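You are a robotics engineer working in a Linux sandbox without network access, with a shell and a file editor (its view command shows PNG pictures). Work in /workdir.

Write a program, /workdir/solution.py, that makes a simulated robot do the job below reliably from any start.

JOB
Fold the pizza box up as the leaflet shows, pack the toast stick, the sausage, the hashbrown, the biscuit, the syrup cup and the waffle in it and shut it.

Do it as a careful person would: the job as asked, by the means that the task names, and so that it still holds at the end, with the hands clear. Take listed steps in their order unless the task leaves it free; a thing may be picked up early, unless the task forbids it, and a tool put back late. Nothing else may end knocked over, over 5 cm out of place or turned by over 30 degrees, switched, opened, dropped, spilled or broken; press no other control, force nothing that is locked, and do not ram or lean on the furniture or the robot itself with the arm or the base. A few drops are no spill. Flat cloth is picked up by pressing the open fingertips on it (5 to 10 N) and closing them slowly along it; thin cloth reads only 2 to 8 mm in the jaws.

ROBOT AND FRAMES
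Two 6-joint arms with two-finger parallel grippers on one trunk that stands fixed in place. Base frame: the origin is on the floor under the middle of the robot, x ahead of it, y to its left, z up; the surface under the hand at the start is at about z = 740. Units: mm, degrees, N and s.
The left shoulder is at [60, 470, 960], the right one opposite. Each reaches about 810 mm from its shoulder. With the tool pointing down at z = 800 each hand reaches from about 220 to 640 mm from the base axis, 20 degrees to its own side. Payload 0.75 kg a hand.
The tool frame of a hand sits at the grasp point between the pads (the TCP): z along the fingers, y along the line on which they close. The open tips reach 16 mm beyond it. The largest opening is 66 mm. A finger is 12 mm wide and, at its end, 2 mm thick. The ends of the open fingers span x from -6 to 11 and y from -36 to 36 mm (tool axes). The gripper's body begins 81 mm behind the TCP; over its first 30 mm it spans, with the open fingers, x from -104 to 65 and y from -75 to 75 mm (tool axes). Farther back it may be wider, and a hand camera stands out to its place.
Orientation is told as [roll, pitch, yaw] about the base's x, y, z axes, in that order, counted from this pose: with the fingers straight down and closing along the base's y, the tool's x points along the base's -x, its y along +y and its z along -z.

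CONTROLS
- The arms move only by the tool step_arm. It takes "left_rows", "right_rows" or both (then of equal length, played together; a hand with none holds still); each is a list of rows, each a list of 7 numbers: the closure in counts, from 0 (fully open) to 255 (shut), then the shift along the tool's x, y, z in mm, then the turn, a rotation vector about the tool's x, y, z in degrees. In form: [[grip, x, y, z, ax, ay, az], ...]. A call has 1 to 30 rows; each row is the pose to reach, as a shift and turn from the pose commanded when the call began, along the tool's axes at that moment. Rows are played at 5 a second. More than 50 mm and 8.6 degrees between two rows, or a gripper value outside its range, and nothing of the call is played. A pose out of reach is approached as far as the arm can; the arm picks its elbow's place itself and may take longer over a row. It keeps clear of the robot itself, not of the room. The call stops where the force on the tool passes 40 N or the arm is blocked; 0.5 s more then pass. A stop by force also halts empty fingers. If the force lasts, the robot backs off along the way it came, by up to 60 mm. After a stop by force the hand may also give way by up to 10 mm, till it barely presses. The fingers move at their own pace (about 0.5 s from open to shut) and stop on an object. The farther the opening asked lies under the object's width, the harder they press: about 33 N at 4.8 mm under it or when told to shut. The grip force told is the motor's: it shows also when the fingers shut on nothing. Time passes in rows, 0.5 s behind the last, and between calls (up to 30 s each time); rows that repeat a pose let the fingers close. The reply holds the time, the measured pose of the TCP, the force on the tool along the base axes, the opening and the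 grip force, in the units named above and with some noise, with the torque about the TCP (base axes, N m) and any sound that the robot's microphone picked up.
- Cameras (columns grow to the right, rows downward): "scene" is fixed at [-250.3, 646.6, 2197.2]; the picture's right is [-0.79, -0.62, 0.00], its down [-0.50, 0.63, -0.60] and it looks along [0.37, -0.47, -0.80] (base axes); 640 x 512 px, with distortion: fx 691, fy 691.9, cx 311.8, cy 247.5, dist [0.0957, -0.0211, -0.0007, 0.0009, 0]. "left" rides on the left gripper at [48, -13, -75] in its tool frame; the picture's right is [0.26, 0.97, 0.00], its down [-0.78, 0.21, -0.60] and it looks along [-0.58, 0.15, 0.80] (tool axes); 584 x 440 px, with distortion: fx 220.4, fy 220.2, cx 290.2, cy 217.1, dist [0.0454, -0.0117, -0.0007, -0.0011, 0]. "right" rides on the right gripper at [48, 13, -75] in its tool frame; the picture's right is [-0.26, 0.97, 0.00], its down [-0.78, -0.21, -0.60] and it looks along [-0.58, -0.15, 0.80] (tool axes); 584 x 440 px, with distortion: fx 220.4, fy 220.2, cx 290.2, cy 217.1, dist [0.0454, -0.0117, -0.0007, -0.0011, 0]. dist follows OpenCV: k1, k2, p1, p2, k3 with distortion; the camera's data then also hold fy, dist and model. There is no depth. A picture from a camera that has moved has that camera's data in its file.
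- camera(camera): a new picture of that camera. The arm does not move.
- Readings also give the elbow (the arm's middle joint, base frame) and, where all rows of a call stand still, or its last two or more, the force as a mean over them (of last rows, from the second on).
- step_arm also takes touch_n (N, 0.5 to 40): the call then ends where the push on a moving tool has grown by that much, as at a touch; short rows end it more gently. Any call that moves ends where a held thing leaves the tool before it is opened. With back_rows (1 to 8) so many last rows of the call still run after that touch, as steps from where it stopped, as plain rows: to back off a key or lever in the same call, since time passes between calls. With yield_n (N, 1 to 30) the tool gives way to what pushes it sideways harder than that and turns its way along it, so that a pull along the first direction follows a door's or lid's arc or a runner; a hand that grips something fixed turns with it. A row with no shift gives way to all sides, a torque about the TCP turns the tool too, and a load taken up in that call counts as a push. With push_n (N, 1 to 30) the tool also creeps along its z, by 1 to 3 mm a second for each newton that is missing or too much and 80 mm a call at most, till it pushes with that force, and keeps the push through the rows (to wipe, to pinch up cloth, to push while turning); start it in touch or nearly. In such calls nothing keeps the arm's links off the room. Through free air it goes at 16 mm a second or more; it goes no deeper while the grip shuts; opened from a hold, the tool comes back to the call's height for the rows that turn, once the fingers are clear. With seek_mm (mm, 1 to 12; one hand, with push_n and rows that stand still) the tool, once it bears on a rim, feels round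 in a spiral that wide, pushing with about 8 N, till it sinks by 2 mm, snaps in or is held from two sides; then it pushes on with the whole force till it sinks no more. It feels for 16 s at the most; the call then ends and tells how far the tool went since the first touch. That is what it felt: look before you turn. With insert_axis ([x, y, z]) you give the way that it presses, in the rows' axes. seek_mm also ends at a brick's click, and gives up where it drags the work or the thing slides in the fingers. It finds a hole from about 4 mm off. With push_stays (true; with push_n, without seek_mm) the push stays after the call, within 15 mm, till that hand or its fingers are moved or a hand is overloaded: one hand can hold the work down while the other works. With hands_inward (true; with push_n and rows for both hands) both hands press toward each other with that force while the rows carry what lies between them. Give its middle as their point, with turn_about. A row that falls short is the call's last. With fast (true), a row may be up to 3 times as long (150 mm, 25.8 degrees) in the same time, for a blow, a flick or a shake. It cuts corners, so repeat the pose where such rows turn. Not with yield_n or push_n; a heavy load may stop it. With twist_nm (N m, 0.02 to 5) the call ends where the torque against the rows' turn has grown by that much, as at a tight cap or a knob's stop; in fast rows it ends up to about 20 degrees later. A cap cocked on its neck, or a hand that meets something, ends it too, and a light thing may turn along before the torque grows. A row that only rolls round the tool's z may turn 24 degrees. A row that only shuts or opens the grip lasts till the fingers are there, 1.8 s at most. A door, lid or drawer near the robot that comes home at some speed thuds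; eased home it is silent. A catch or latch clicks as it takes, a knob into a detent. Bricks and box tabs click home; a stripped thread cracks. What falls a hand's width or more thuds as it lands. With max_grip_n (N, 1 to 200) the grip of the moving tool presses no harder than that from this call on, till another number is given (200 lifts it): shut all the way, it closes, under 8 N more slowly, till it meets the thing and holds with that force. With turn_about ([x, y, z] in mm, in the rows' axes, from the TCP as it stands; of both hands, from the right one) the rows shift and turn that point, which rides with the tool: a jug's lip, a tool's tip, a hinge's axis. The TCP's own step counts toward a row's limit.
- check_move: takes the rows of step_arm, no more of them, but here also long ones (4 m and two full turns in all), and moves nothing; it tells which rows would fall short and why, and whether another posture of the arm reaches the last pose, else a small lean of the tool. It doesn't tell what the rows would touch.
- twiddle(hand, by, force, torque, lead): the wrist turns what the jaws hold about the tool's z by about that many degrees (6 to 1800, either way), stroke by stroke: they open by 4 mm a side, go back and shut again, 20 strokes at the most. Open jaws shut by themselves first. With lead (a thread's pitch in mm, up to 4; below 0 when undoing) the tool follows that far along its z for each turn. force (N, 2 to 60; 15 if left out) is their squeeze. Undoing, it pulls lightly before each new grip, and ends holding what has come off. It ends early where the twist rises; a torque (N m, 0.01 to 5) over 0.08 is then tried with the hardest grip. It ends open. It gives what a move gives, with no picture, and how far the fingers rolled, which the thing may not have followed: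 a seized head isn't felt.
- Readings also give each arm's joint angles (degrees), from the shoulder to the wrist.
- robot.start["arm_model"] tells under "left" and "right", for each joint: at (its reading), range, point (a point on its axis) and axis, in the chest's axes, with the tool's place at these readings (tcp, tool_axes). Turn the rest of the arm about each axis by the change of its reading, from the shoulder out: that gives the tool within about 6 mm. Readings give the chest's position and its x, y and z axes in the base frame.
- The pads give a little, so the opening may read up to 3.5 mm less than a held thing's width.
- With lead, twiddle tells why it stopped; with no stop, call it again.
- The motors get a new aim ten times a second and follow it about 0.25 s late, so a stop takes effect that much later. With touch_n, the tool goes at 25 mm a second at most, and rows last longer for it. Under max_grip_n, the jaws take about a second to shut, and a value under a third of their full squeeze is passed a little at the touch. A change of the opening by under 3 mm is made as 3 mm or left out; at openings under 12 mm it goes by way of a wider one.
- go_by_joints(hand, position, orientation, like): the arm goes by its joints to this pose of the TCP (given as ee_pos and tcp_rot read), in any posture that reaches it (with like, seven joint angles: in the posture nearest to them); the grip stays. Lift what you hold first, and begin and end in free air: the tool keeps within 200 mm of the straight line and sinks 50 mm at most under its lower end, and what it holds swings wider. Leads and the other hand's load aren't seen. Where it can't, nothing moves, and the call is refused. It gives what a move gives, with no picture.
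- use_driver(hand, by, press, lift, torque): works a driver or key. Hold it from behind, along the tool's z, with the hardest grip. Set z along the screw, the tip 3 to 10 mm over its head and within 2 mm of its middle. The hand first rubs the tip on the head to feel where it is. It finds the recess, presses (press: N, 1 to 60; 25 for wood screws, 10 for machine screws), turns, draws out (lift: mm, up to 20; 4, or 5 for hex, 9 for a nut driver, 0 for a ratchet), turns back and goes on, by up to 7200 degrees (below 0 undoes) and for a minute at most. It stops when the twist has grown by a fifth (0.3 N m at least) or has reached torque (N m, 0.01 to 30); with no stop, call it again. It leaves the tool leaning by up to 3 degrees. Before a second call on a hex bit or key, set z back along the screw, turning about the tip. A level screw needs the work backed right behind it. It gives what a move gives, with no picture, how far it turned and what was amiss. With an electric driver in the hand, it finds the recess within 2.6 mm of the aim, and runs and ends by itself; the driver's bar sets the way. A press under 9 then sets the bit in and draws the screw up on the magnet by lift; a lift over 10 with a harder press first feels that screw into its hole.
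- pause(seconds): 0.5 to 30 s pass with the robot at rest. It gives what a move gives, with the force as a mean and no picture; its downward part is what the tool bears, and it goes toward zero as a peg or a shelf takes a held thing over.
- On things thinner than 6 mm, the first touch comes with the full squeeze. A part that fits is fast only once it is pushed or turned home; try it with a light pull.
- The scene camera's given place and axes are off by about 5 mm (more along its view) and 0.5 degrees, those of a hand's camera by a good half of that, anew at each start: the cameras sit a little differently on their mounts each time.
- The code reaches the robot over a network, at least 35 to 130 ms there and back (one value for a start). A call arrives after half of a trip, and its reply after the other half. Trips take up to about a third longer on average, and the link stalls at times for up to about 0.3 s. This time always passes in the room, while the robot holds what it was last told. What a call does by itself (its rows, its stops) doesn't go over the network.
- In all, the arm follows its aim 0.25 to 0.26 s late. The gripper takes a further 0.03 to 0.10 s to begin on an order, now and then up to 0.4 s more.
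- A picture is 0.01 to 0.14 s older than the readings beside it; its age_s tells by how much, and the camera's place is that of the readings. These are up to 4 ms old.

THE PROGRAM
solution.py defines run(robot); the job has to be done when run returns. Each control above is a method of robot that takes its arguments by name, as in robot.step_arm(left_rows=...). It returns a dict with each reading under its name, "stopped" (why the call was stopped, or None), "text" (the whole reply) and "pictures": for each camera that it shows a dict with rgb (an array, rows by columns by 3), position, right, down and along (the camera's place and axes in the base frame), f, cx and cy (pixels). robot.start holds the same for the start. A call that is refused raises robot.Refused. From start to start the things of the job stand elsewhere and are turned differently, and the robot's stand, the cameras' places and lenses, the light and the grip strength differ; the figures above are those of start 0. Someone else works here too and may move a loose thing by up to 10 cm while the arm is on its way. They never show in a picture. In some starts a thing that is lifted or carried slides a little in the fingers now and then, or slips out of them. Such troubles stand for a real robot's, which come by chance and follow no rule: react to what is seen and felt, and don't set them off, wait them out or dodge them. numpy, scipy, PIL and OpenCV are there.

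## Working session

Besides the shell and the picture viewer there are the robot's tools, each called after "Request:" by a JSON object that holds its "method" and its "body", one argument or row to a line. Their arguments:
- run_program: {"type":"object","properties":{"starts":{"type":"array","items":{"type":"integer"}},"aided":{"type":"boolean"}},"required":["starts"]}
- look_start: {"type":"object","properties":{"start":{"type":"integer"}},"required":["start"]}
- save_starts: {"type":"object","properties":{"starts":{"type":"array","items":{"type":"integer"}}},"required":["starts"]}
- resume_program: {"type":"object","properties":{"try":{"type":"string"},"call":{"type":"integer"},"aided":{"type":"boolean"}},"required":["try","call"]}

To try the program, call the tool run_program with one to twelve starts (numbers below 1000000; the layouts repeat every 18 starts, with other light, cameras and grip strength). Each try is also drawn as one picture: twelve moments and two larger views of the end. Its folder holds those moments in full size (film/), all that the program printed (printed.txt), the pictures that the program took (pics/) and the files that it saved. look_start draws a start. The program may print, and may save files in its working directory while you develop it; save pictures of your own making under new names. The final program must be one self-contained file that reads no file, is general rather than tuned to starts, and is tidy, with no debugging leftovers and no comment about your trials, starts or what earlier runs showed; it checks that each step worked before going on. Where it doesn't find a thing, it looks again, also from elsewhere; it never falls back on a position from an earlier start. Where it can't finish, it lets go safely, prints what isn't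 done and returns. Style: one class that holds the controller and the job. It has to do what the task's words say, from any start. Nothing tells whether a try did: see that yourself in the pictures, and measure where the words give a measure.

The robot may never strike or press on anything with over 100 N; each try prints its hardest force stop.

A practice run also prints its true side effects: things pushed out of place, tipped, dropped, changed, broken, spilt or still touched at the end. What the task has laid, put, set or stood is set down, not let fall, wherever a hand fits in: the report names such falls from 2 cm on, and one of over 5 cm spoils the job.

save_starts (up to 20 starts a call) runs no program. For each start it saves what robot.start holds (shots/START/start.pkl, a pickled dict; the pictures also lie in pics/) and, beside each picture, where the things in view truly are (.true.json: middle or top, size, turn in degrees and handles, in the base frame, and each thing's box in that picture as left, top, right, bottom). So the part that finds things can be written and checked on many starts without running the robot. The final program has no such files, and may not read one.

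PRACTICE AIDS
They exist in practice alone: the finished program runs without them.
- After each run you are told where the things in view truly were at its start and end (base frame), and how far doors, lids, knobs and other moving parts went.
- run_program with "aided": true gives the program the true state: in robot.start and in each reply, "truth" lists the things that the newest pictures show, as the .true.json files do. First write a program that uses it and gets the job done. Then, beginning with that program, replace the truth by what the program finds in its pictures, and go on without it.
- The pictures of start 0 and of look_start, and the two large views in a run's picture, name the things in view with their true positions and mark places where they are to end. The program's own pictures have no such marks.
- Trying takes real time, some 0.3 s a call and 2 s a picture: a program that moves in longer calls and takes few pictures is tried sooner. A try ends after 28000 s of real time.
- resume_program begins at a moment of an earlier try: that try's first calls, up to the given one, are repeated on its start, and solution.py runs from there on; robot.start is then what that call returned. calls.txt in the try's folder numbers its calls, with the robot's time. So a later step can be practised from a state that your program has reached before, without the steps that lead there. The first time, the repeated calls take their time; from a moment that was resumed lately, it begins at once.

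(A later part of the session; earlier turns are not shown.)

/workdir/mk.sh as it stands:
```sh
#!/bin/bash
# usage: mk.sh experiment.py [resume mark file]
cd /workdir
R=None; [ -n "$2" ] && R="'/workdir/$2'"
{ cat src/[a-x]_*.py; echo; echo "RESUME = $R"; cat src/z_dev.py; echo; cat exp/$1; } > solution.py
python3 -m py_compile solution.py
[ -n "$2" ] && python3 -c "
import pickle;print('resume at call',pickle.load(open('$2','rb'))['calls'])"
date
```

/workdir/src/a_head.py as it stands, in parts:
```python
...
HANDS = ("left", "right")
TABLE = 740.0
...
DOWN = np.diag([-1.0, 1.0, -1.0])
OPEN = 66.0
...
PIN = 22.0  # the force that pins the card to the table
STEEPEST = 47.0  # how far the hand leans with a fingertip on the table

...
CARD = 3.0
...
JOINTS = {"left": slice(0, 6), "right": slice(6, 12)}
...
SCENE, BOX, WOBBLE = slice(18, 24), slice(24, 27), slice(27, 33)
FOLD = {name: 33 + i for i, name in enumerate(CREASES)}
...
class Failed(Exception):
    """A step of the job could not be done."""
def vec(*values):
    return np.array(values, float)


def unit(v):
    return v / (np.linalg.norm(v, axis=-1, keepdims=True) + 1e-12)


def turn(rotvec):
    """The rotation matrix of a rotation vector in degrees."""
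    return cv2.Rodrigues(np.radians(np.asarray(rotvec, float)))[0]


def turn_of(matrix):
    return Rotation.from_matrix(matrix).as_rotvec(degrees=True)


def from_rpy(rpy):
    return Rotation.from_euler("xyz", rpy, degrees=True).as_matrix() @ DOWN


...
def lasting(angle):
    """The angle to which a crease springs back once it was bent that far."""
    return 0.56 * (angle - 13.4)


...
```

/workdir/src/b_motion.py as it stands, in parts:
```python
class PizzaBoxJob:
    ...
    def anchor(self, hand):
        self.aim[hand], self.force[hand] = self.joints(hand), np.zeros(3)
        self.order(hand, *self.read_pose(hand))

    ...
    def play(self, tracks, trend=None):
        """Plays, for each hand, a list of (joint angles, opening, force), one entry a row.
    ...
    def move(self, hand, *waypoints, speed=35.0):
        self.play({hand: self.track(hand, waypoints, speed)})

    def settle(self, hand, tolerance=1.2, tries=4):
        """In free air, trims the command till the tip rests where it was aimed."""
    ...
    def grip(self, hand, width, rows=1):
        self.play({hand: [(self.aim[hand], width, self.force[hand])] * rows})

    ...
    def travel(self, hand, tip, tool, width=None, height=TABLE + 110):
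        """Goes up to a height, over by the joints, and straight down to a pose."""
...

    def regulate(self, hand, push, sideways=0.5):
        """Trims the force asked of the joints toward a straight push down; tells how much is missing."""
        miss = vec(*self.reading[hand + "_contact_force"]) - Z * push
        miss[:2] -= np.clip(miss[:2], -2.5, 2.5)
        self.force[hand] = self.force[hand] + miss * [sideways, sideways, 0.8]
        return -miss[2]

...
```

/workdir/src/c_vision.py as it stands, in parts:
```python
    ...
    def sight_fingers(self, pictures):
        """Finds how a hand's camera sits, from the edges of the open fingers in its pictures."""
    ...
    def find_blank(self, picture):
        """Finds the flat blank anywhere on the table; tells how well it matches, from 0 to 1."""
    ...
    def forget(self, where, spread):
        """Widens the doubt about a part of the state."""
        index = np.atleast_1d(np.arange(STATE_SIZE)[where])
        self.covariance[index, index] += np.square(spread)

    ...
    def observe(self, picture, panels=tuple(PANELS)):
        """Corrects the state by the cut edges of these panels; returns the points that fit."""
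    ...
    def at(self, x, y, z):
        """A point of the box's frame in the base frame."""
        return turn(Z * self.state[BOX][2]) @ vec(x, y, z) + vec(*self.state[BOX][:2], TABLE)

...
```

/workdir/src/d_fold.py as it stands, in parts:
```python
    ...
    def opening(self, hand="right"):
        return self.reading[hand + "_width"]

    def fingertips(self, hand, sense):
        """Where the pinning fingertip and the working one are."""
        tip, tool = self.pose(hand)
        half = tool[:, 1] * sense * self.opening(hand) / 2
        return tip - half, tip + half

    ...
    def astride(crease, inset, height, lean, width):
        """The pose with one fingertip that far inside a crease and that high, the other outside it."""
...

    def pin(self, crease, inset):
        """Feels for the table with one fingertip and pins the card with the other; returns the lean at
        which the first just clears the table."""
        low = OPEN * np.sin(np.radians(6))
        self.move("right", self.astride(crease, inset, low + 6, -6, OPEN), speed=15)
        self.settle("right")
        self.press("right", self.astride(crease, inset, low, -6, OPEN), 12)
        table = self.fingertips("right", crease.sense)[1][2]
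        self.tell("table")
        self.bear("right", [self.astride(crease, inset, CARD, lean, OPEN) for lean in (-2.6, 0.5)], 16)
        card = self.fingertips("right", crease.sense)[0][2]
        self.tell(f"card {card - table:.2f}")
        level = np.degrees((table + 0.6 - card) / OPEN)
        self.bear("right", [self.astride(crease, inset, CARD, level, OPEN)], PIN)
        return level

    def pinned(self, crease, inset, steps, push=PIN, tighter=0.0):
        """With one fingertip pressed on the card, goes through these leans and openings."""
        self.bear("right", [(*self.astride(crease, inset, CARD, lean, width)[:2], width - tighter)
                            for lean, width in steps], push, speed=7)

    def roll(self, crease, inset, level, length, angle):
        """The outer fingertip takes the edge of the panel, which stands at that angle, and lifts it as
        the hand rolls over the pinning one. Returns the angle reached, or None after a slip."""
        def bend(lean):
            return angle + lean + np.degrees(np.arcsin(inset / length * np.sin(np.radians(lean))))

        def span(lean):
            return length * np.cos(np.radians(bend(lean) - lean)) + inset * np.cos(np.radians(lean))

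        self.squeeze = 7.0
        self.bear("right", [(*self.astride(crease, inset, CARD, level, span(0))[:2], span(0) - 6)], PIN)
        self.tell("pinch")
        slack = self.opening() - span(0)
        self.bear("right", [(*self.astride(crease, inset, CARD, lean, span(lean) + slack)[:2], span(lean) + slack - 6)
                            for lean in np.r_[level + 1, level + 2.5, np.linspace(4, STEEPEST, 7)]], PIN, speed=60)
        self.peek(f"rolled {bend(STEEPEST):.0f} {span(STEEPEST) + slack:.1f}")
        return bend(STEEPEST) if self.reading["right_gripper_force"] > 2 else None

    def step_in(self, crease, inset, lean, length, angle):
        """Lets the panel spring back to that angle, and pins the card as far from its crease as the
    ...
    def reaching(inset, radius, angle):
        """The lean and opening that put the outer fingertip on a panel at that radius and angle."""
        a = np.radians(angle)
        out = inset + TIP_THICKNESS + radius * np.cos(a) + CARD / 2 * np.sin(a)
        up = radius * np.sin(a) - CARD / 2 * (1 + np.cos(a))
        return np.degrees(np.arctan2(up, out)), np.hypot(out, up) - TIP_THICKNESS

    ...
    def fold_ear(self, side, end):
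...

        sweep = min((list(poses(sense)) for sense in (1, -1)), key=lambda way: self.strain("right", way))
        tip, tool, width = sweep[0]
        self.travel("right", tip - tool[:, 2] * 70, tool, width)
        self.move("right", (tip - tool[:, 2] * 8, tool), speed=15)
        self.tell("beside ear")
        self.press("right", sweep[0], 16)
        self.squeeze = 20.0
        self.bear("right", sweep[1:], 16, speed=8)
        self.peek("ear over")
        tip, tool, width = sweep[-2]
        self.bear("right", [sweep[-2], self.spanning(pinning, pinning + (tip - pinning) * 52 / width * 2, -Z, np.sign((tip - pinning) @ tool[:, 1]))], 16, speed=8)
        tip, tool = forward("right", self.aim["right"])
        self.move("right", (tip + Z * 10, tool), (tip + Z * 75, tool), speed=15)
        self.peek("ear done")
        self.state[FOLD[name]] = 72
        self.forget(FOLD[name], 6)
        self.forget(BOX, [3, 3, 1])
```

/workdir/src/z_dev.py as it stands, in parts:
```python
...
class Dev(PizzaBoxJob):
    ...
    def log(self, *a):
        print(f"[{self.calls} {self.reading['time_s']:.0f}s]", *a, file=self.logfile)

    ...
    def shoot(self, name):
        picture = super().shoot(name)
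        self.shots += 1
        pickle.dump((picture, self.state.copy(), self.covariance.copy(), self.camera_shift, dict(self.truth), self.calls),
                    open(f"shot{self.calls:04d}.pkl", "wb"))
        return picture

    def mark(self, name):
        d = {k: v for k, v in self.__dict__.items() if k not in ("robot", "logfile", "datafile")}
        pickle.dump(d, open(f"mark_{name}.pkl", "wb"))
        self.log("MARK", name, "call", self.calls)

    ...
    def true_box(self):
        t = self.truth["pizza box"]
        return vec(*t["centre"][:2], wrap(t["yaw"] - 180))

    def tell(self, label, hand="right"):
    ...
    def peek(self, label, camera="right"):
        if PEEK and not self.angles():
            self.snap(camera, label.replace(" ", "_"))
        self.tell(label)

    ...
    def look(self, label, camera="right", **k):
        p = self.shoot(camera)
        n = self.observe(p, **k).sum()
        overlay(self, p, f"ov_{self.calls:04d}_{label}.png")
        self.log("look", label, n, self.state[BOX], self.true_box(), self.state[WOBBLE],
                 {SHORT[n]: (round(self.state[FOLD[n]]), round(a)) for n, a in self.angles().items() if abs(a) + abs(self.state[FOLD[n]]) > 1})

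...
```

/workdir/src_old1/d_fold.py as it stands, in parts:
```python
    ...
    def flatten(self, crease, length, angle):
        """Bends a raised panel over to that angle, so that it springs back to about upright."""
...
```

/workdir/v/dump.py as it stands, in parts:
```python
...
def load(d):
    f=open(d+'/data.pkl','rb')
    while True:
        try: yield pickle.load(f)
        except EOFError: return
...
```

```bash
cd /workdir; cat src/z_dev.py exp/e1.py exp/e8.py; cat v/dump.py
```

```text
import pickle, traceback, time
PEEK = True
np.set_printoptions(suppress=True, precision=1, linewidth=220)
NAMES = {"pizza box front wall": "front", "pizza box wall top": "top", "pizza box inner wall": "inner",
         "pizza box back wall": "back", "pizza box lid": "lid", "pizza box lid flap": "flap"}
for a_, b_ in (("left", "far"), ("right", "near")):
    NAMES.update({f"pizza box {a_} side": b_, f"pizza box {a_} front ear": b_ + " front ear",
                  f"pizza box {a_} back ear": b_ + " back ear", f"pizza box {a_} lid wing": b_ + " wing"})
SHORT = {n: "".join(w[0] for w in n.split()).upper() if " " in n else n for n in CREASES}


def overlay(job, picture, path):
    im = picture["rgb"].copy()
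    k = 2
    im = cv2.resize(im, None, fx=k, fy=k, interpolation=cv2.INTER_CUBIC)
    eye, axes = job.camera_pose(picture)
    pts = job.edge_points(job.state, EDGE_PLACE + Z * 1.5)
    ah = (pts - eye) @ axes
    ok = (np.hypot(ah[:, 0], ah[:, 1]) < 1.9 * ah[:, 2]) & ~job.hidden(eye, pts)
    for u in job.project(picture, pts)[ok]:
        if np.abs(u).max() < 2000:
            cv2.circle(im, tuple(np.round((u + .5) * k - .5).astype(int)), 1, (255, 0, 0), -1)
    cv2.imwrite(path, im[..., ::-1])


class Dev(PizzaBoxJob):
    def __init__(self, robot, resume=None):
        super().__init__(robot)
        self.calls, self.truth, self.shots = 0, {}, 0
        if resume:
            self.__dict__.update(pickle.load(open(resume, "rb")))
            self.reading = robot.start if "left_ee_pos" in robot.start else self.reading
        self.robot = robot
        self.take_truth(robot.start)
        self.logfile = open("log.txt", "w", buffering=1)

    def take_truth(self, reply):
        for t in reply.get("truth", []):
            self.truth[t["name"]] = dict(t, call=self.calls)

    def log(self, *a):
        print(f"[{self.calls} {self.reading['time_s']:.0f}s]", *a, file=self.logfile)

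    def call(self, control, **arguments):
        reply = super().call(control, **arguments)
        self.calls += 1
        self.take_truth(reply)
        if control == "step_arm":
            self.datafile = getattr(self, "datafile", None) or open("data.pkl", "wb")
            pickle.dump(({k: v for k, v in reply.items() if k.startswith(("left", "right", "time"))}, arguments, dict(self.command),
                         dict(self.aim), dict(self.force), dict(self.trend), self.state[:12].copy()), self.datafile); self.datafile.flush()
        extra = [l for l in reply["text"].split("\n") if not l.startswith(("left", "right", "chest", "time", "taken"))]
        if extra:
            self.log("NOTE", extra)
        return reply

    def shoot(self, name):
        picture = super().shoot(name)
        self.shots += 1
        pickle.dump((picture, self.state.copy(), self.covariance.copy(), self.camera_shift, dict(self.truth), self.calls),
                    open(f"shot{self.calls:04d}.pkl", "wb"))
        return picture

    def mark(self, name):
        d = {k: v for k, v in self.__dict__.items() if k not in ("robot", "logfile", "datafile")}
        pickle.dump(d, open(f"mark_{name}.pkl", "wb"))
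        self.log("MARK", name, "call", self.calls)

    def angles(self):
        return {NAMES[n]: t["now"] for n, t in self.truth.items() if n in NAMES and t["call"] == self.calls}

    def true_box(self):
        t = self.truth["pizza box"]
        return vec(*t["centre"][:2], wrap(t["yaw"] - 180))

    def tell(self, label, hand="right"):
        p, r = self.pose(hand)
        t = self.truth.get("pizza box")
        self.log(label, "tip", self.local(p), "err", self.local(p) - self.local(forward(hand, self.aim[hand])[0]),
                 "w", self.reading[hand + "_width"], "gf", self.reading[hand + "_gripper_force"],
                 "F", vec(*self.reading[hand + "_contact_force"]) @ turn(Z * self.state[BOX][2]),
                 "box", t and (*map(int, t["centre"]), int(wrap(t["yaw"] - 180)), t["tilt"]),
                 " ".join(f"{SHORT[n]}={a:.0f}" for n, a in self.angles().items() if abs(a) > 0.7))

    def peek(self, label, camera="right"):
        if PEEK and not self.angles():
            self.snap(camera, label.replace(" ", "_"))
        self.tell(label)

    def sync(self, camera="scene"):
        """dev: take box pose and folds from the truth"""
        if camera: self.shoot(camera)
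        a = self.angles()
        for n, v in a.items():
            self.state[FOLD[n]] = v
        s = self.state.copy(); s[BOX] = self.true_box()
        self.state[BOX] = s[BOX] + vec(0, -3, -0.6)
        self.log("sync", self.state[BOX], {SHORT[n]: round(v) for n, v in a.items() if abs(v) > 1})

    def look(self, label, camera="right", **k):
        p = self.shoot(camera)
        n = self.observe(p, **k).sum()
        overlay(self, p, f"ov_{self.calls:04d}_{label}.png")
        self.log("look", label, n, self.state[BOX], self.true_box(), self.state[WOBBLE],
                 {SHORT[n]: (round(self.state[FOLD[n]]), round(a)) for n, a in self.angles().items() if abs(a) + abs(self.state[FOLD[n]]) > 1})

    def snap(self, camera, name=None):
        picture = self.shoot(camera)
        keep = self.state.copy()
        for n, a in self.angles().items():
            self.state[FOLD[n]] = a
        overlay(self, picture, f"ov_{self.calls:04d}_{name or camera}.png")
        self.state = keep
        return picture


def run(robot):
    job = Dev(robot, RESUME)
    try:
        experiment(job)
    except Exception:
        job.log(traceback.format_exc())
        print(traceback.format_exc()[-600:])
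    job.mark("end")
def startup(j):
    for h in HANDS:
        j.anchor(h)
    j.play({"left": j.track("left", [(vec(260, 330, 980), from_rpy([0, 0, -20]))], 45),
            "right": j.track("right", [(vec(260, -640, 980), from_rpy([0, 0, 0]))], 45)})
    p = j.shoot("scene")
    j.log("blank", j.find_blank(p), j.observe(p).sum(), j.state[BOX], j.true_box())
    pics = []
    for (x, y, z), along, yaw in (((-60, -200, 130), (0, 0, -1), 10), ((-20, -80, 130), (0, -.3, -1), 80), ((-70, 60, 130), (.3, 0, -1), 0),
                                  ((0, 0, 130), (0, .3, -1), -70), ((-100, 20, 70), (0, 0, -1), 90)):
        j.move("right", (j.at(x, y, z), j.tool(along, turn(Z * yaw) @ Y)), speed=45)
        j.tell("view")
        pics.append(j.shoot("right"))
    j.sight_fingers(pics)
    for p in pics:
        j.log("obs", j.observe(p).sum(), j.state[JOINTS["right"]], j.state[BOX], j.true_box(), j.state[WOBBLE])
    j.log(j.camera_shift)
    j.mark("cal")


def experiment(j):
    startup(j)
    h = "right"
    def pose(xa, za, lean, w, y=0):
        """finger A's tip (inner) at xa; lean>0 raises finger B"""
        a = np.radians(lean)
        toward_b = vec(-np.cos(a), 0, np.sin(a))
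        along = vec(-np.sin(a), 0, -np.cos(a))
        return j.at(*(vec(xa, y, za) + toward_b * w / 2)), j.tool(along, -X), w
    j.move(h, pose(-88, 14, -3, 66)); j.settle(h); j.tell("above")
    j.observe(j.snap(h)); j.log(j.state[BOX], j.state[WOBBLE])
    j.move(h, pose(-88, 14, -3, 66)); j.settle(h); j.tell("above")
    j.mark("above")
    for f in (0, 3, 6, 9):
        j.move(h, (*pose(-88, 3, -3, 66), -Z * f), speed=6); j.tell(f"press {f}")
    j.snap(h)
    F = -Z * 8
    for lean, w in ((-2, 63), (-2, 60), (1, 57), (5, 54), (10, 51), (15, 48), (15, 42), (10, 30), (0, 15), (0, 5)):
        j.move(h, (*pose(-90, 3, lean, w), F), speed=6); j.tell(f"lean {lean} w {w}")
        if w in (54, 42): j.snap(h)
    j.snap(h)
    j.mark("pinched")
def experiment(j):
    h = "right"
    j.travel(h, j.at(30, -20, 120), j.tool((0, 0, -1), -X))
    j.look("mid")
    j.stand_up("far", -20, 53.2, 150)
    j.sync()
    j.mark("far")
    j.travel(h, j.at(-30, -20, 120), j.tool((0, 0, -1), -X))
    j.look("mid")
    j.stand_up("near", 0, 53.2, 150)
    j.sync()
    j.travel(h, j.at(0, 0, 120), j.tool((0, 0, -1), -X))
    j.look("mid")
    j.mark("sides")
    j.fold_ear("near", "front")
    j.sync()
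import sys,pickle,glob
exec(open('/workdir/src/a_head.py').read().split('class PizzaBoxJob')[0])
np.set_printoptions(suppress=True,precision=1,linewidth=220)
d=sorted(glob.glob('/workdir/runs/*'))[-1]
if len(sys.argv)>4: d=glob.glob(f'/workdir/runs/{sys.argv[4]}*')[0]
def load(d):
    f=open(d+'/data.pkl','rb')
    while True:
        try: yield pickle.load(f)
        except EOFError: return
if __name__=='__main__':
  h=sys.argv[3] if len(sys.argv)>3 else 'right'
  for r,a,cmd,aim,force,trend,off in load(d):
    if not float(sys.argv[1])<=r['time_s']<=float(sys.argv[2]) or h+'_rows' not in a: continue
    tool=from_rpy(r[h+'_tcp_rot']); q=inverse(h,vec(*r[h+'_ee_pos'])+tool@TIP,tool,like=np.delete(vec(*r[h+'_joint angles']),2))+off[JOINTS[h]]
    p,R=forward(h,q); pa,Ra=forward(h,aim[h]); w=r[h+'_width']
    print(f"{r['time_s']:.1f} n{len(a[h+'_rows'])} -y",p-R[:,1]*w/2-Z*740,'+y',p+R[:,1]*w/2-Z*740,f"lean {np.degrees(np.arcsin(R[2,1])):.1f}/{np.degrees(np.arcsin(Ra[2,1])):.1f} w {w} gf {r[h+'_gripper_force']}",'F',vec(*r[h+'_contact_force']),'ff',force[h],'tr',np.round(trend[h]).astype(int),'q4 %.0f'%q[4])
```

```bash
cd /workdir; ls runs; ls start0/pics shots/5 shots/5/pics; cat src_old1/d_fold.py
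```

```text
002_start0
003_start1
004_start1
005_start1
005_start16
006_start0
007_start5
008_start5
009_start5
010_start5
011_start5
012_start5
013_start5
014_start5
015_start5
016_start5
017_start5
018_start5
019_start5
020_start5
021_start5
022_start5
023_start5
024_start5
shots/5:
pics
start.pkl

shots/5/pics:
000_left.json
000_left.png
000_left.true.json
000_right.json
000_right.png
000_right.true.json
000_scene.json
000_scene.png
000_scene.true.json

start0/pics:
000_left.json
000_left.png
000_right.json
000_right.png
000_scene.json
000_scene.png

    # ------------------------------------------------------------------ folding

    def opening(self, hand="right"):
        return self.reading[hand + "_width"]

    def crease(self, name, along, side):
        """A crease that lies on the table: a point under it, the way out to its panel, the jaws' sense."""
        parent, (x, y), axis, _ = PANELS[name]
        rotation, shift = panel_poses(self.state)[parent]
        origin = rotation @ (vec(x, y, 0) + np.abs(axis) * along) + shift
        return origin * [1, 1, 0] + Z * TABLE, unit(np.cross(Z, rotation @ axis)), side

    @staticmethod
    def astride(crease, inset, height, lean, width):
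        """The pose with one fingertip that far inside a crease and that high, the other outside it."""
        origin, out, side = crease
        across = out * np.cos(np.radians(lean)) + Z * np.sin(np.radians(lean))
        along = out * np.sin(np.radians(lean)) - Z * np.cos(np.radians(lean))
        return (origin - out * inset + Z * (height + TIP_THICKNESS * max(across[2], 0)) + across * width / 2,
                np.array([np.cross(across * side, along), across * side, along]).T)

    def inset(self, crease):
        """How far inside the crease the inner fingertip is."""
        origin, out, side = crease
        tip, tool = self.pose("right")
        return (origin - tip + tool[:, 1] * side * self.opening() / 2) @ out

    def roll(self, crease, inset, span, top):
        """One fingertip pins the card, the other takes the panel's edge and lifts it as the hand rolls."""
        press = -Z * 16
        self.squeeze = 8.0
        self.move("right", (*self.astride(crease, inset, CARD, -2.2, span), 0, press), speed=60)
        self.tell("pinch")
        width = self.opening()
        leans = np.r_[-1.8, -1.2, 0, 2, np.linspace(5, top, 8)]
        self.move("right", *[(*self.astride(crease, inset, CARD, lean, width - 1 - lean / 13), 0, press)
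                             for lean in leans], speed=60)
        self.peek("rolled")
        return self.opening() > width - 9

    def unroll(self, crease, inset, top, width):
        press = -Z * 14
        self.move("right", (*self.astride(crease, inset, CARD, top, width), width, press), speed=60)
        self.move("right", *[(*self.astride(crease, inset, CARD, lean, width), width, press)
                             for lean in np.linspace(top, -2.2, 8)], speed=60)
        self.tell("back")

    def pinned(self, crease, inset, steps, press, tighter=0.0):
        """With the inner fingertip pressed on the card, goes through these leans and openings."""
        self.move("right", *[(*self.astride(crease, inset, CARD, lean, width), width - tighter, -Z * press)
                             for lean, width in steps], speed=4)

    @staticmethod
    def reaching(inset, radius, angle):
        """The lean and opening that put the outer fingertip on a panel at that radius and angle."""
        a = np.radians(angle)
        out = inset + TIP_THICKNESS + radius * np.cos(a) + CARD / 2 * np.sin(a)
        up = radius * np.sin(a) - CARD / 2 * (1 + np.cos(a))
        return np.degrees(np.arctan2(up, out)), np.hypot(out, up) - TIP_THICKNESS

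    def pin(self, crease, inset, width):
        self.move("right", (*self.astride(crease, inset, 9, -2.2, width), width), speed=15)
        self.settle("right")
        self.move("right", (*self.astride(crease, inset, CARD, -2.2, width), width, -Z * 16), speed=6)
        self.tell("pin")
        return self.inset(crease)

    def raise_panel(self, crease, length):
        """Raises a flat panel till it stands by itself; returns the crease where it then lies."""
        self.move("right", (*self.astride(crease, 5, 25, -2.2, length + 9), length + 9), speed=45)
        inset = self.pin(crease, 5, length + 9)
        for span in (length + 4, length * 0.92):
            if not self.roll(crease, inset, span, 45):
                raise Failed("the panel's edge slipped")
            self.unroll(crease, inset, 45, length + 9)
        self.squeeze = 20.0
        self.pinned(crease, inset, [(-2, 9)], 12)
        self.squeeze = 200.0
        self.pinned(crease, inset, [(5, 3), (45, 3)], 10, tighter=3)
        self.peek("leant")
        self.pinned(crease, inset, [(25, 9), (0, 25), (-1, 40)], 12)
        self.peek("raised")
        return crease[0] + crease[1] * (1.5 - self.inset(crease)), *crease[1:]

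    def flatten(self, crease, length, angle):
        """Bends a raised panel over to that angle, so that it springs back to about upright."""
        inset, radius = 48.0, 0.64 * length
        self.move("right", (*self.astride(crease, 2, 9, -1, 40), 40), speed=6)
        self.move("right", (*self.astride(crease, inset, 9, -1, OPEN), OPEN), speed=6)
        self.move("right", (*self.astride(crease, inset, CARD, 0, OPEN), OPEN, -Z * 16), speed=6)
        self.tell("pin 2")
        way = [self.reaching(inset, radius, a) for a in (80, 100, 120, 140, 155, angle)]
        self.pinned(crease, inset, way + way[-1:], 22, tighter=2)
        self.peek("swept")
        self.pinned(crease, inset, way[-2:0:-1] + [(0, OPEN)], 18)
        self.peek("back up")
        self.move("right", (*self.astride(crease, inset, 10, 0, OPEN), OPEN), speed=6)
        self.move("right", (*self.astride(crease, 35, 14, 0, OPEN), OPEN), (*self.astride(crease, 35, 85, 0, OPEN), OPEN), speed=20)

    def stand_up(self, name, along, side, length, angle):
        crease = self.raise_panel(self.crease(name, along, side), length)
        self.flatten(crease, length, angle)
        self.state[FOLD[name]] = 0.56 * (angle - 13.4)
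        self.forget(FOLD[name], 4)
        self.forget(BOX, [6, 6, 2])

    def ear_pose(self, name, angle, height, side):
        """The pose that holds an ear, folded by that angle, from above."""
        state = self.state.copy()
        state[FOLD[name]] = angle
        rotation, shift = panel_poses(state)[name]
        _, (_, y), _, outline = PANELS[name]
        s = np.sign(outline[0][0])
        tip = rotation @ vec(s * (96.5 + height), y + np.sign(y) * 30, CARD / 2) + shift
        along, closing = -s * rotation[:, 0], side * rotation[:, 2]
        return tip, np.array([np.cross(closing, along), closing, along]).T

    def fold_ear(self, name, side, over):
        self.move("right", (*self.ear_pose(name, 0, 75, side), 24), speed=45)
        self.move("right", (*self.ear_pose(name, 0, 25, side), 24), speed=15)
        self.squeeze = 200.0
        self.grip("right", 0, rows=1)
        self.peek("ear held")
        press = -Z * 7
        self.move("right", *[(*self.ear_pose(name, a, 25, side), 0, press) for a in np.linspace(0, over, 18)], speed=60)
        self.peek("ear over")
        self.move("right", *[(*self.ear_pose(name, a, 25, side), 0, press * k) for a, k in
                             zip(np.linspace(over, over - 28, 5), (1, 1, 1, 0.5, 0))], speed=60)
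        self.grip("right", 18, rows=1)
        self.move("right", (*self.ear_pose(name, over - 28, 80, side), 18), speed=20)
        self.state[FOLD[name]] = over - 28
        self.forget(FOLD[name], 6)
        self.forget(BOX, [4, 4, 2])
```

View /workdir/start0/pics/000_scene.png

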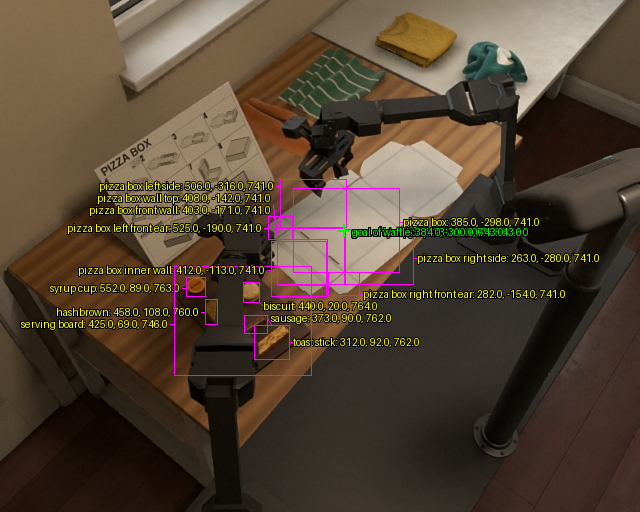

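```bash
cd /workdir; ls v pics | head -60; cat v/tops.py; cat v/lay2.py | head -60
```

```text
pics:

v:
a.png
dump.py
geo.py
lay.py
lay2.py
mosaic.png
res.pkl
scenes0.png
scenes1.png
scenes2.png
t1.py
t2.py
t3.py
t4.py
t5.py
t6.py
t7.py
tops.py
import sys,pickle,time,json; sys.path.insert(0,'/workdir')
exec(''.join(open('/workdir/src/'+f).read() for f in('a_head.py','b_motion.py','c_vision.py')))
class Rb: pass
ims=[]
for i in range(18):
    r=Rb(); r.start=pickle.load(open(f'/workdir/shots/{i}/start.pkl','rb')); j=PizzaBoxJob(r)
    p=dict(r.start['pictures']['scene'],name='scene')
    s=4.
    v=j.top_view(p,740,vec(50,-950),(850,1850),s).copy()
    for c,rr,col in (((60,470),600,(0,255,0)),((60,470),720,(0,128,0)),((60,-470),600,(0,255,255))):
        cv2.circle(v,(int((c[1]+950)/s),int((c[0]-50)/s)),int(rr/s),col,1)
    v=np.ascontiguousarray(v[::-1,::-1]); cv2.putText(v,str(i),(5,18),0,.6,(255,255,0),2)
    ims.append(v)
cv2.imwrite('v/a.png',np.vstack([np.hstack(ims[k:k+3]) for k in range(0,18,3)])[...,::-1])
import json,numpy as np,cv2
L=np.array([60,470.]);R=np.array([60,-470.])
edge=[210,178,230,190,282,194,178,190,166,186,166,274,278,298,274,170,170,278]
def rot(a): a=np.radians(a); return np.array([[np.cos(a),-np.sin(a)],[np.sin(a),np.cos(a)]])
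for i in range(18):
    T={}
    for c in ('left','right','scene'):
        for t in json.load(open(f'shots/{i}/pics/000_{c}.true.json'))['things']: T[t['name']]=t
    bd=T.get('serving board') or {5:dict(centre=[405,110],yaw=-86),9:dict(centre=[345,170],yaw=-5)}[i]
    Rb=rot(bd['yaw']); cb=np.array(bd['centre'][:2],float)
    def dist(p):
        q=np.abs((p-cb)@Rb)-[95,150]; return np.hypot(*np.maximum(q,0).T)
    s=f"{i:2d}"
    for front,hw,gap in ((214,95,35),(161,98,35),(103,100,35),(103,100,10)):
        best=None
        for yaw in range(-40,41,5):
            Ry=rot(yaw)
            fr=np.c_[np.linspace(-hw,hw,9),np.full(9,front)]@Ry.T
            body=np.array([[-100,100],[-100,-100],[-136,-323],[-87,-391]])@Ry.T if front>110 or gap>10 else np.array([[-100,100],[-100,-100]])@Ry.T
            for x in range(250,520,10):
                if (x+body[:,0]).min()<max(190,edge[i]-30) or x<edge[i]+85: continue
                for y in range(-450,200,5):
                    if dist(fr+[x,y]).min()<gap: break
                    d=np.hypot(*(Ry@[0,101.5]+[x,y]-L))
                    if best is None or d<best[0]: best=(d,x,y,yaw,np.hypot(*(Ry@[0,-101.5]+[x,y]-R)))
        s+=" | dL %.0f at %d,%d,%d dRback %.0f"%best
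    print(s)
```

```bash
cd /workdir; python3 v/tops.py; python3 v/lay2.py; python3 -c "
import json
for i in range(18):
    T={}
    for c in ('left','right','scene'):
        for t in json.load(open(f'shots/{i}/pics/000_{c}.true.json'))['things']: T[t['name']]=t
    b=T['pizza box']; d=T.get('serving board',{})
    print(i,b['centre'][:2],round((b['yaw'])%360-180),d.get('centre'),d.get('yaw'))
"
```

```text
 0 | dL 684 at 300,-275,5 dRback 266 | dL 637 at 300,-225,5 dRback 287 | dL 586 at 300,-170,5 dRback 319 | dL 558 at 300,-130,-5 dRback 332
 1 | dL 516 at 490,195,-30 dRback 691 | dL 483 at 300,-55,5 dRback 401 | dL 431 at 300,5,5 dRback 449 | dL 409 at 290,30,0 dRback 460
 2 | dL 633 at 350,-200,40 dRback 404 | dL 609 at 340,-180,35 dRback 396 | dL 563 at 320,-135,5 dRback 356 | dL 537 at 320,-90,-10 dRback 370
 3 | dL 625 at 340,-195,40 dRback 398 | dL 609 at 310,-190,5 dRback 315 | dL 554 at 300,-135,5 dRback 342 | dL 522 at 290,-100,0 dRback 354
 4 | dL 338 at 400,195,40 dRback 713 | dL 630 at 370,-185,5 dRback 368 | dL 583 at 370,-130,5 dRback 398 | dL 557 at 370,-80,-10 dRback 412
 5 | dL 656 at 300,-245,5 dRback 278 | dL 609 at 300,-195,5 dRback 304 | dL 554 at 300,-135,5 dRback 342 | dL 531 at 290,-110,0 dRback 346
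 6 | dL 543 at 510,195,-35 dRback 701 | dL 609 at 310,-190,5 dRback 315 | dL 554 at 300,-135,5 dRback 342 | dL 526 at 290,-105,0 dRback 350
 7 | dL 633 at 300,-220,5 dRback 290 | dL 582 at 300,-165,5 dRback 322 | dL 529 at 310,-105,10 dRback 377 | dL 505 at 300,-80,5 dRback 381
 8 | dL 552 at 510,195,-40 dRback 702 | dL 689 at 510,-65,-40 dRback 505 | dL 661 at 300,-250,5 dRback 276 | dL 626 at 300,-205,-5 dRback 283
 9 | dL 497 at 470,195,-30 dRback 680 | dL 525 at 490,195,-35 dRback 690 | dL 552 at 510,195,-40 dRback 702 | dL 522 at 290,-100,0 dRback 354
10 | dL 635 at 340,-205,40 dRback 393 | dL 596 at 300,-180,5 dRback 312 | dL 545 at 300,-125,5 dRback 348 | dL 513 at 290,-90,0 dRback 361
11 | dL 330 at 390,195,40 dRback 708 | dL 652 at 360,-215,5 dRback 345 | dL 604 at 360,-160,5 dRback 373 | dL 582 at 360,-130,0 dRback 383
12 | dL 581 at 390,-125,40 dRback 477 | dL 572 at 390,-115,40 dRback 483 | dL 563 at 390,-105,40 dRback 489 | dL 533 at 390,-70,40 dRback 510
13 | dL 485 at 410,0,40 dRback 571 | dL 551 at 410,-80,40 dRback 520 | dL 626 at 410,-165,40 dRback 473 | dL 551 at 410,-80,40 dRback 520
14 | dL 631 at 390,-180,40 dRback 449 | dL 621 at 390,-170,40 dRback 453 | dL 605 at 360,-165,10 dRback 378 | dL 579 at 360,-135,10 dRback 395
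15 | dL 720 at 340,-295,40 dRback 359 | dL 698 at 300,-290,5 dRback 261 | dL 647 at 300,-235,5 dRback 283 | dL 613 at 290,-200,0 dRback 285
16 | dL 478 at 340,-35,40 dRback 497 | dL 519 at 340,-80,40 dRback 466 | dL 527 at 300,-105,5 dRback 363 | dL 495 at 290,-70,0 dRback 377
17 | dL 469 at 390,5,40 dRback 560 | dL 545 at 370,-85,5 dRback 427 | dL 495 at 370,-30,10 dRback 472 | dL 476 at 370,-5,10 dRback 491
0 [385.0, -298.0] -8 [425.0, 69.0, 746.0] -102.0
1 [410.0, -128.0] -27 [377.0, 302.0, 746.0] 3.0
2 [432.0, -237.0] -14 [451.0, 101.0, 746.0] 69.0
3 [350.0, -251.0] 13 [377.0, 187.0, 746.0] -39.0
4 [517.0, -284.0] -18 [491.0, 166.0, 746.0] 170.0
5 [422.0, -227.0] 8 None None
6 [407.0, -210.0] 2 [381.0, 177.0, 746.0] -165.0
7 [388.0, -264.0] 11 [398.0, 154.0, 746.0] -78.0
8 [347.0, -325.0] 14 [371.0, 76.0, 746.0] -26.0
9 [427.0, -320.0] -23 None None
10 [387.0, -380.0] -25 [411.0, 119.0, 746.0] -105.0
11 [486.0, -276.0] -14 [472.0, 141.0, 746.0] -178.0
12 [543.0, -251.0] 5 [522.0, 183.0, 746.0] -37.0
13 [503.0, -320.0] -25 [512.0, 125.0, 746.0] 17.0
14 [505.0, -281.0] -23 [503.0, 142.0, 746.0] -39.0
15 [427.0, -373.0] -28 [406.0, 15.0, 746.0] 65.0
16 [391.0, -163.0] -34 [406.0, 218.0, 746.0] 24.0
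17 [490.0, -241.0] -12 [513.0, 238.0, 746.0] -78.0
```

View /workdir/v/a.png

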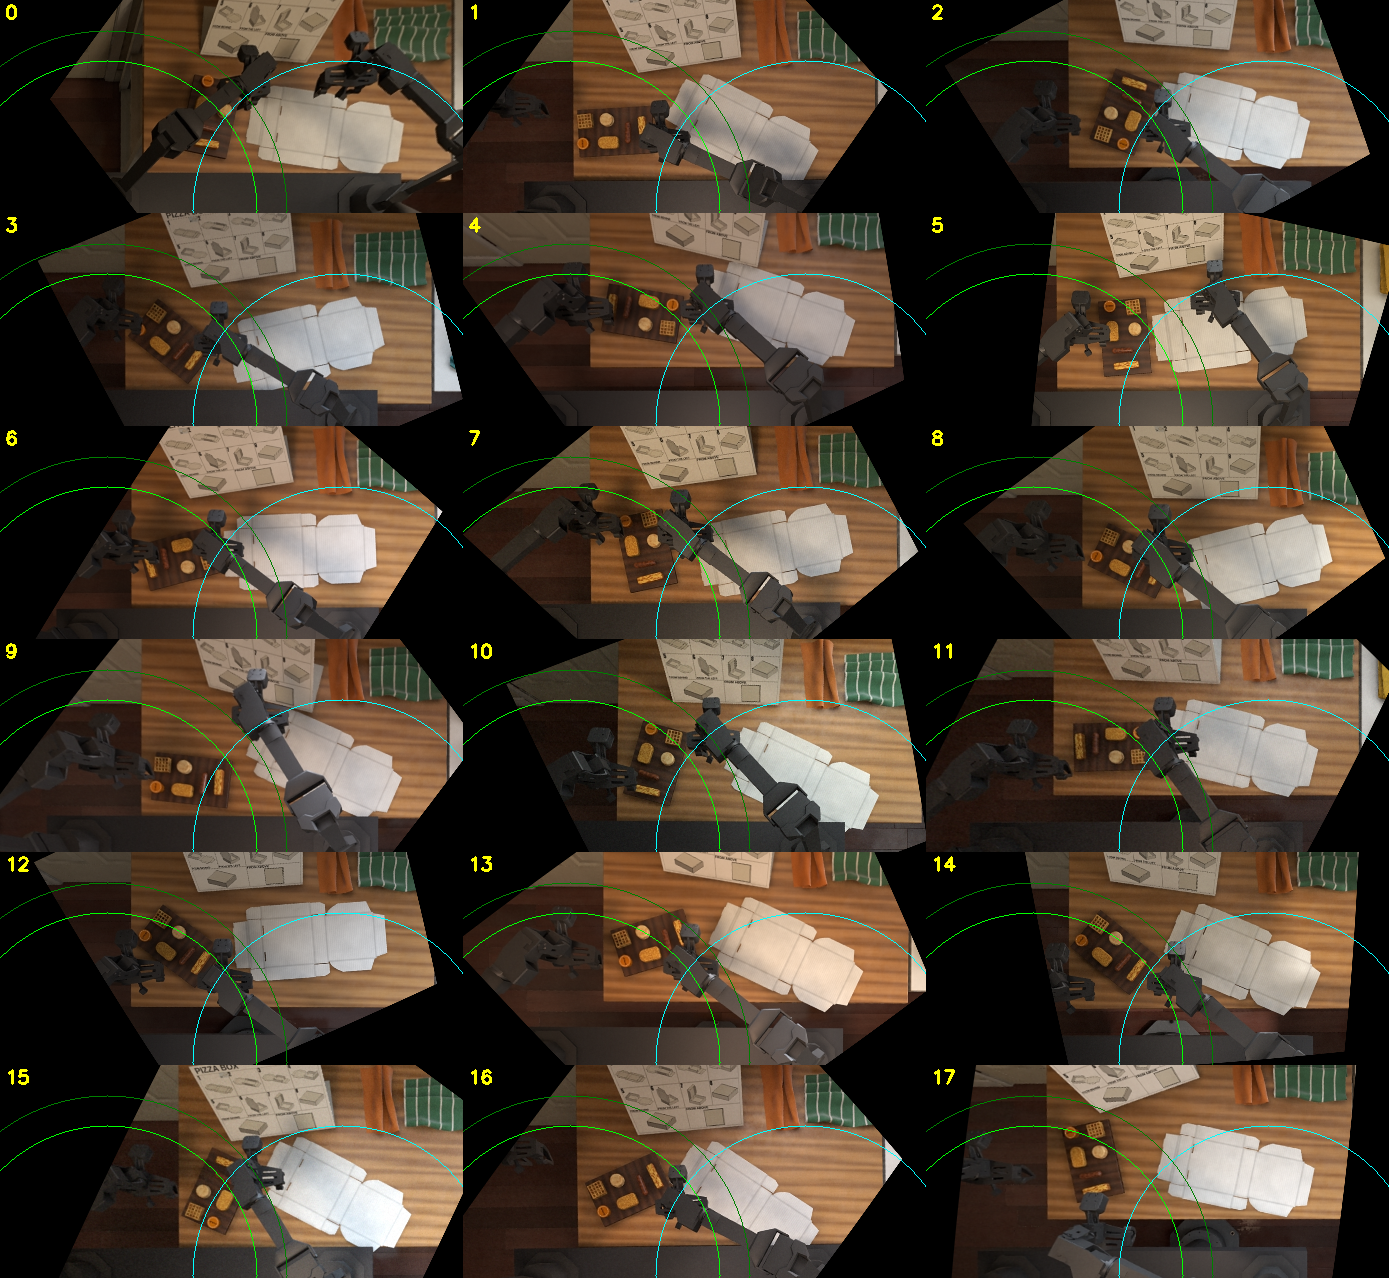

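```bash
cd /workdir; cp -r src src_old2; python3 - <<'E'
import re
s=open('src/b_motion.py').read()
a=s.index('    def regulate(')
s=s[:a]+'''    def regulate(self, hand, force):
        """Trims what is asked of the joints toward that force on the world; tells how much push is missing."""
        miss = vec(*self.reading[hand + "_contact_force"]) + force
        miss[:2] -= np.clip(miss[:2], -1.5, 1.5)
        self.force[hand] = self.force[hand] + miss * [0.5, 0.5, 0.8]
        return -miss[2]

    def bear(self, hand, waypoints, force, speed=7.0, rows=14):
        """Goes through waypoints while the fingertips bear on the card with that force."""
        self.force[hand] = self.force[hand] + force - self.load[hand]
        self.load[hand] = force
        track = self.track(hand, waypoints, speed)
        for k in range(0, len(track), rows):
            self.play({hand: [(q, width, self.force[hand]) for q, width, _ in track[k:k + rows]]})
            missing = self.regulate(hand, force)
        return missing

    def press(self, hand, pose, push):
        """Comes down to a pose and presses till the force is there."""
        self.load[hand] = -Z * push
        self.move(hand, (*pose, -Z * push), speed=6)
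        for _ in range(6):
            if abs(self.regulate(hand, -Z * push)) < 3.5:
                return
            self.grip(hand, self.width[hand])
        raise Failed(f"the {hand} hand finds nothing to press on")
'''
s=s.replace('''        self.squeeze = 200.0
''','''        self.load = {hand: np.zeros(3) for hand in HANDS}
        self.squeeze = 200.0
''')
open('src/b_motion.py','w').write(s)
s=open('src/a_head.py').read()
s=s.replace('''        self.squeeze = 200.0
''','''        self.load = {hand: np.zeros(3) for hand in HANDS}
        self.squeeze = 200.0
''')
s=s.replace("STEEPEST = 47.0","STEEPEST = 46.0")
open('src/a_head.py','w').write(s)

s=open('src/d_fold.py').read()
a=s.index('    def pin(self'); b=s.index('    @staticmethod\n    def reaching'); c=s.index('    def stand_up'); d=s.index('    def fold_ear')
new1='''    def pin(self, crease, inset):
        """Feels for the table with one fingertip and pins the card with the other; returns the lean at
        which the first just clears the table."""
        low = OPEN * np.sin(np.radians(5))
        self.press("right", self.astride(crease, inset, low, -5, OPEN), 12)
        table = self.fingertips("right", crease.sense)[1][2]
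        self.bear("right", [self.astride(crease, inset, CARD, lean, OPEN) for lean in (-2.6, 0)], -Z * 16)
        card = self.fingertips("right", crease.sense)[0][2]
        self.tell(f"table {table - TABLE:.2f} card {card - table:.2f}")
        return np.degrees((table + 0.5 - card) / (OPEN - 4))

    def pinned(self, crease, inset, steps, push=PIN, pull=0.0, tighter=0.0, speed=7.0):
        """With one fingertip pressed on the card, goes through these leans and openings. A pull inward
        takes the squeeze off that fingertip, so that it doesn't slide."""
        self.bear("right", [(*self.astride(crease, inset, CARD, lean, width)[:2], width - tighter)
                            for lean, width in steps], -Z * push - crease.out * pull, speed)

    def follow(self, crease, inset):
        """The crease where it lies now that the card has gone along with the pinning fingertip."""
        shift = crease.out * (inset - self.inset(crease))
        self.state[BOX][:2] += shift[:2]
        self.force["right"] -= crease.out * ((self.force["right"] - self.load["right"]) @ crease.out)
        return crease._replace(origin=crease.origin + shift)

    def roll(self, crease, inset, level, span, top):
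        """The outer fingertip, which holds the panel's edge, lifts it as the hand rolls over the pinning one.
        Tells whether the edge stayed in the grip."""
        def width(lean):
            return span - inset * (1 - np.cos(np.radians(lean)))

        leans = np.r_[level + 0.6, level + 1.6, level + 3.5, np.linspace(5, top, 2 + int(top / 8))]
        self.pinned(crease, inset, [(lean, width(lean)) for lean in leans], pull=5, tighter=6, speed=60)
        held = self.reading["right_gripper_force"] > 2
        self.peek(f"rolled {top} {width(top):.1f} inset {self.inset(crease):.1f}")
        self.pinned(crease, inset, [(top - 5, (span + OPEN) / 2), (top - 12, OPEN), (level, OPEN)], speed=60)
        return held

    def raise_panel(self, name, along, length):
        """Rolls a panel up by its edge till the jaws can shut on it, and leans it over."""
        def reach(angle):
            return length * np.cos(np.radians(angle)) + CARD / 2 * np.sin(np.radians(angle))

        angle = self.state[FOLD[name]]
        inset = min(OPEN - reach(angle) - 4, 10)
        crease = self.crease(name, along)
        self.move("right", self.astride(crease, inset, 12, -5, OPEN), speed=15)
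        self.settle("right")
        level = self.pin(crease, inset)
        inset = self.inset(crease)
        for _ in range(6):
            span = inset + reach(angle)
            self.squeeze = 9.0 if angle < 33 else 14.0
            self.pinned(crease, inset, [(level, OPEN), (level, span), (level, span)], pull=5, tighter=0, speed=60) if 0 else None
            self.pinned(crease, inset, [(level, span)], pull=5, tighter=6, speed=60)
            self.tell(f"pinch {span:.1f} at {angle:.0f} inset {self.inset(crease):.1f}")
            if self.reading["right_gripper_force"] < 2 and angle < 33:
                raise Failed("the panel's edge isn't between the fingers")
            if angle > 33 and self.opening() < span - 4.5:
                break
            top = 25 if angle < 4 else STEEPEST
            held = self.roll(crease, inset, level, self.opening(), top)
            gain = top + np.degrees(np.arcsin(inset / length * np.sin(np.radians(top))))
            angle = max(angle, lasting(angle + gain if held else 23))
            crease = self.follow(crease, inset)
        else:
            raise Failed("the panel doesn't rise")
        self.squeeze = 20.0
        self.pinned(crease, inset, [(level, inset + 2)], 16, pull=3, tighter=2, speed=4)
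        self.tell(f"closed inset {self.inset(crease):.1f}")
        self.squeeze = 200.0
        self.pinned(crease, inset, [(level, CARD)], 10, tighter=3)
        self.tell(f"shut inset {self.inset(crease):.1f}")
        crease = self.follow(crease, CARD / 2)
        self.pinned(crease, CARD / 2, [(STEEPEST - 1, CARD)], 10, tighter=3)
        self.peek("leant")
        self.pinned(crease, CARD / 2, [(25, 9), (0, 25), (-1, 40)], 12)
        crease = self.follow(crease, CARD / 2)
        self.move("right", self.astride(crease, 3, 9, -1, 40), speed=6)
        self.state[FOLD[name]] = lasting(90 + STEEPEST - 1)
        self.peek("raised")
        return crease

'''
new2='''    def flatten(self, name, crease, length, most):
        """Bends a raised panel over that far, so that it springs back to about upright."""
        inset = min(48.0, OPEN - length * np.cos(np.radians(self.state[FOLD[name]])))
        self.move("right", self.astride(crease, inset, 9, -1, OPEN), speed=10)
        self.press("right", self.astride(crease, inset, CARD, 0, OPEN), 18)
        self.tell(f"pin 2 {inset:.1f} {self.inset(crease):.1f}")
        self.squeeze = 20.0
        way = [self.reaching(inset, 0.6 * length, a) for a in np.linspace(80, most, 6)]
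        self.pinned(crease, inset, way + way[-1:], 24, tighter=2, speed=5)
        self.peek("swept")
        self.pinned(crease, inset, way[-2:0:-1] + [(0, OPEN)], 18)
        crease = self.follow(crease, inset)
        self.move("right", self.astride(crease, inset, 10, 0, OPEN), self.astride(crease, 30, 16, 0, OPEN),
                  self.astride(crease, 30, 85, 0, OPEN), speed=15)
        self.state[FOLD[name]] = lasting(most)

    def stand_up(self, name, along, length, most):
        """Raises a flat panel and bends it over that far, so that it springs back to about upright."""
        crease = self.crease(name, along)
        self.log("crease", name, crease.sense, crease.tilt)
        self.travel("right", *self.astride(crease, 8, 40, -5, OPEN))
        self.look("hover")
        crease = self.raise_panel(name, along, length)
        self.flatten(name, crease, length, most)
        self.forget(FOLD[name], 4)
        self.forget(BOX, [6, 6, 2])
        self.look("stood")

    def drag(self, grasp, goal):
        """Presses both fingertips on the card at that point of the box and slides the box to a pose."""
        def pose(place, height):
            tool = turn(Z * (place[2] + 90)) @ DOWN
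            return vec(*place[:2], TABLE + height) + turn(Z * place[2]) @ vec(*grasp, 0), tool, OPEN

        start = self.state[BOX].copy()
        self.travel("right", *pose(start, 14))
        self.settle("right")
        self.press("right", pose(start, CARD), 20)
        before = self.pose("right")
        count = 1 + int(abs(goal[2] - start[2]) / 4)
        way = unit(vec(*(goal - start)[:2], 0))
        self.bear("right", [pose(start + (goal - start) * k / count, CARD) for k in range(1, count + 1)],
                  -Z * 20 + way * 6, speed=12, rows=6)
        after = self.pose("right")
        yaw = turn_of(after[1] @ before[1].T)[2]
        self.state[BOX] = [*(after[0] + turn(Z * yaw) @ (self.at(0, 0, 0) - before[0]))[:2], start[2] + yaw]
        self.forget(BOX, [5, 5, 3])
        self.tell("dragged")
        self.move("right", (after[0] + Z * 8, after[1]), (after[0] + Z * 90, after[1]), speed=25)

'''
s=s[:a]+new1+s[b:c]+new2+s[d:]
s=s.replace("            self.pinned(crease, inset, [(level, OPEN), (level, span), (level, span)], pull=5, tighter=0, speed=60) if 0 else None\n","")
s=s.replace('sweep[1:], 16, speed=8','sweep[1:], -Z * 16, speed=8').replace('tool[:, 1]))], 16, speed=8','tool[:, 1]))], -Z * 16, speed=8')
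open('src/d_fold.py','w').write(s)
E
cat > exp/common.py <<'E'
EDGE=[210,178,230,190,282,194,178,190,166,186,166,274,278,298,274,170,170,278]
BOXES=[(385,-298),(410,-128),(432,-237),(350,-251),(517,-284),(422,-227),(407,-210),(388,-264),(347,-325),(427,-320),(387,-380),(486,-276),(543,-251),(503,-320),(505,-281),(427,-373),(391,-163),(490,-241)]
def startup(j):
    for h in HANDS:
        j.anchor(h)
    j.play({"left": j.track("left", [(vec(290, 470, 1000), from_rpy([0, 0, 0]))], 45),
            "right": j.track("right", [(vec(270, -640, 1000), from_rpy([0, 0, 0]))], 45)})
    p = j.shoot("scene")
    j.log("blank", j.find_blank(p), j.observe(p).sum(), j.state[BOX], j.true_box())
    j.layout = int(np.argmin(np.linalg.norm(np.array(BOXES) - j.state[BOX][:2], axis=1)))
    pics = []
    for (x, y, z), along, yaw in (((-20, -300, 130), (0, 0, -1), 10), ((-20, -200, 130), (0, -.3, -1), 80), ((-50, -60, 130), (.3, 0, -1), 0),
                                  ((0, -60, 130), (0, .3, -1), -70), ((-90, -120, 70), (0, 0, -1), 90)):
        j.travel("right", j.at(x, y, z), j.tool(along, turn(Z * yaw) @ Y), height=0)
        pics.append(j.shoot("right"))
    j.sight_fingers(pics)
    for p in pics:
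        j.log("obs", j.observe(p).sum(), j.state[JOINTS["right"]], j.state[BOX], j.true_box(), j.state[WOBBLE])
    j.log(j.camera_shift)
    j.mark("cal")
    j.drag((0, -50), vec(max(EDGE[j.layout] + 172, 375), min(j.state[BOX][1], -300), 0))
    j.look("dragged")
    j.mark("dragged")
E
cat > exp/e9.py <<'E'
def experiment(j):
    startup(j)
    j.stand_up("far", -20, 53.2, 150)
    j.mark("far")
E
sed -i 's#cat exp/$1;#cat exp/common.py; echo; cat exp/$1;#' mk.sh; ./mk.sh e9.py
```

```text
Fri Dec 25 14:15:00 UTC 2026
```

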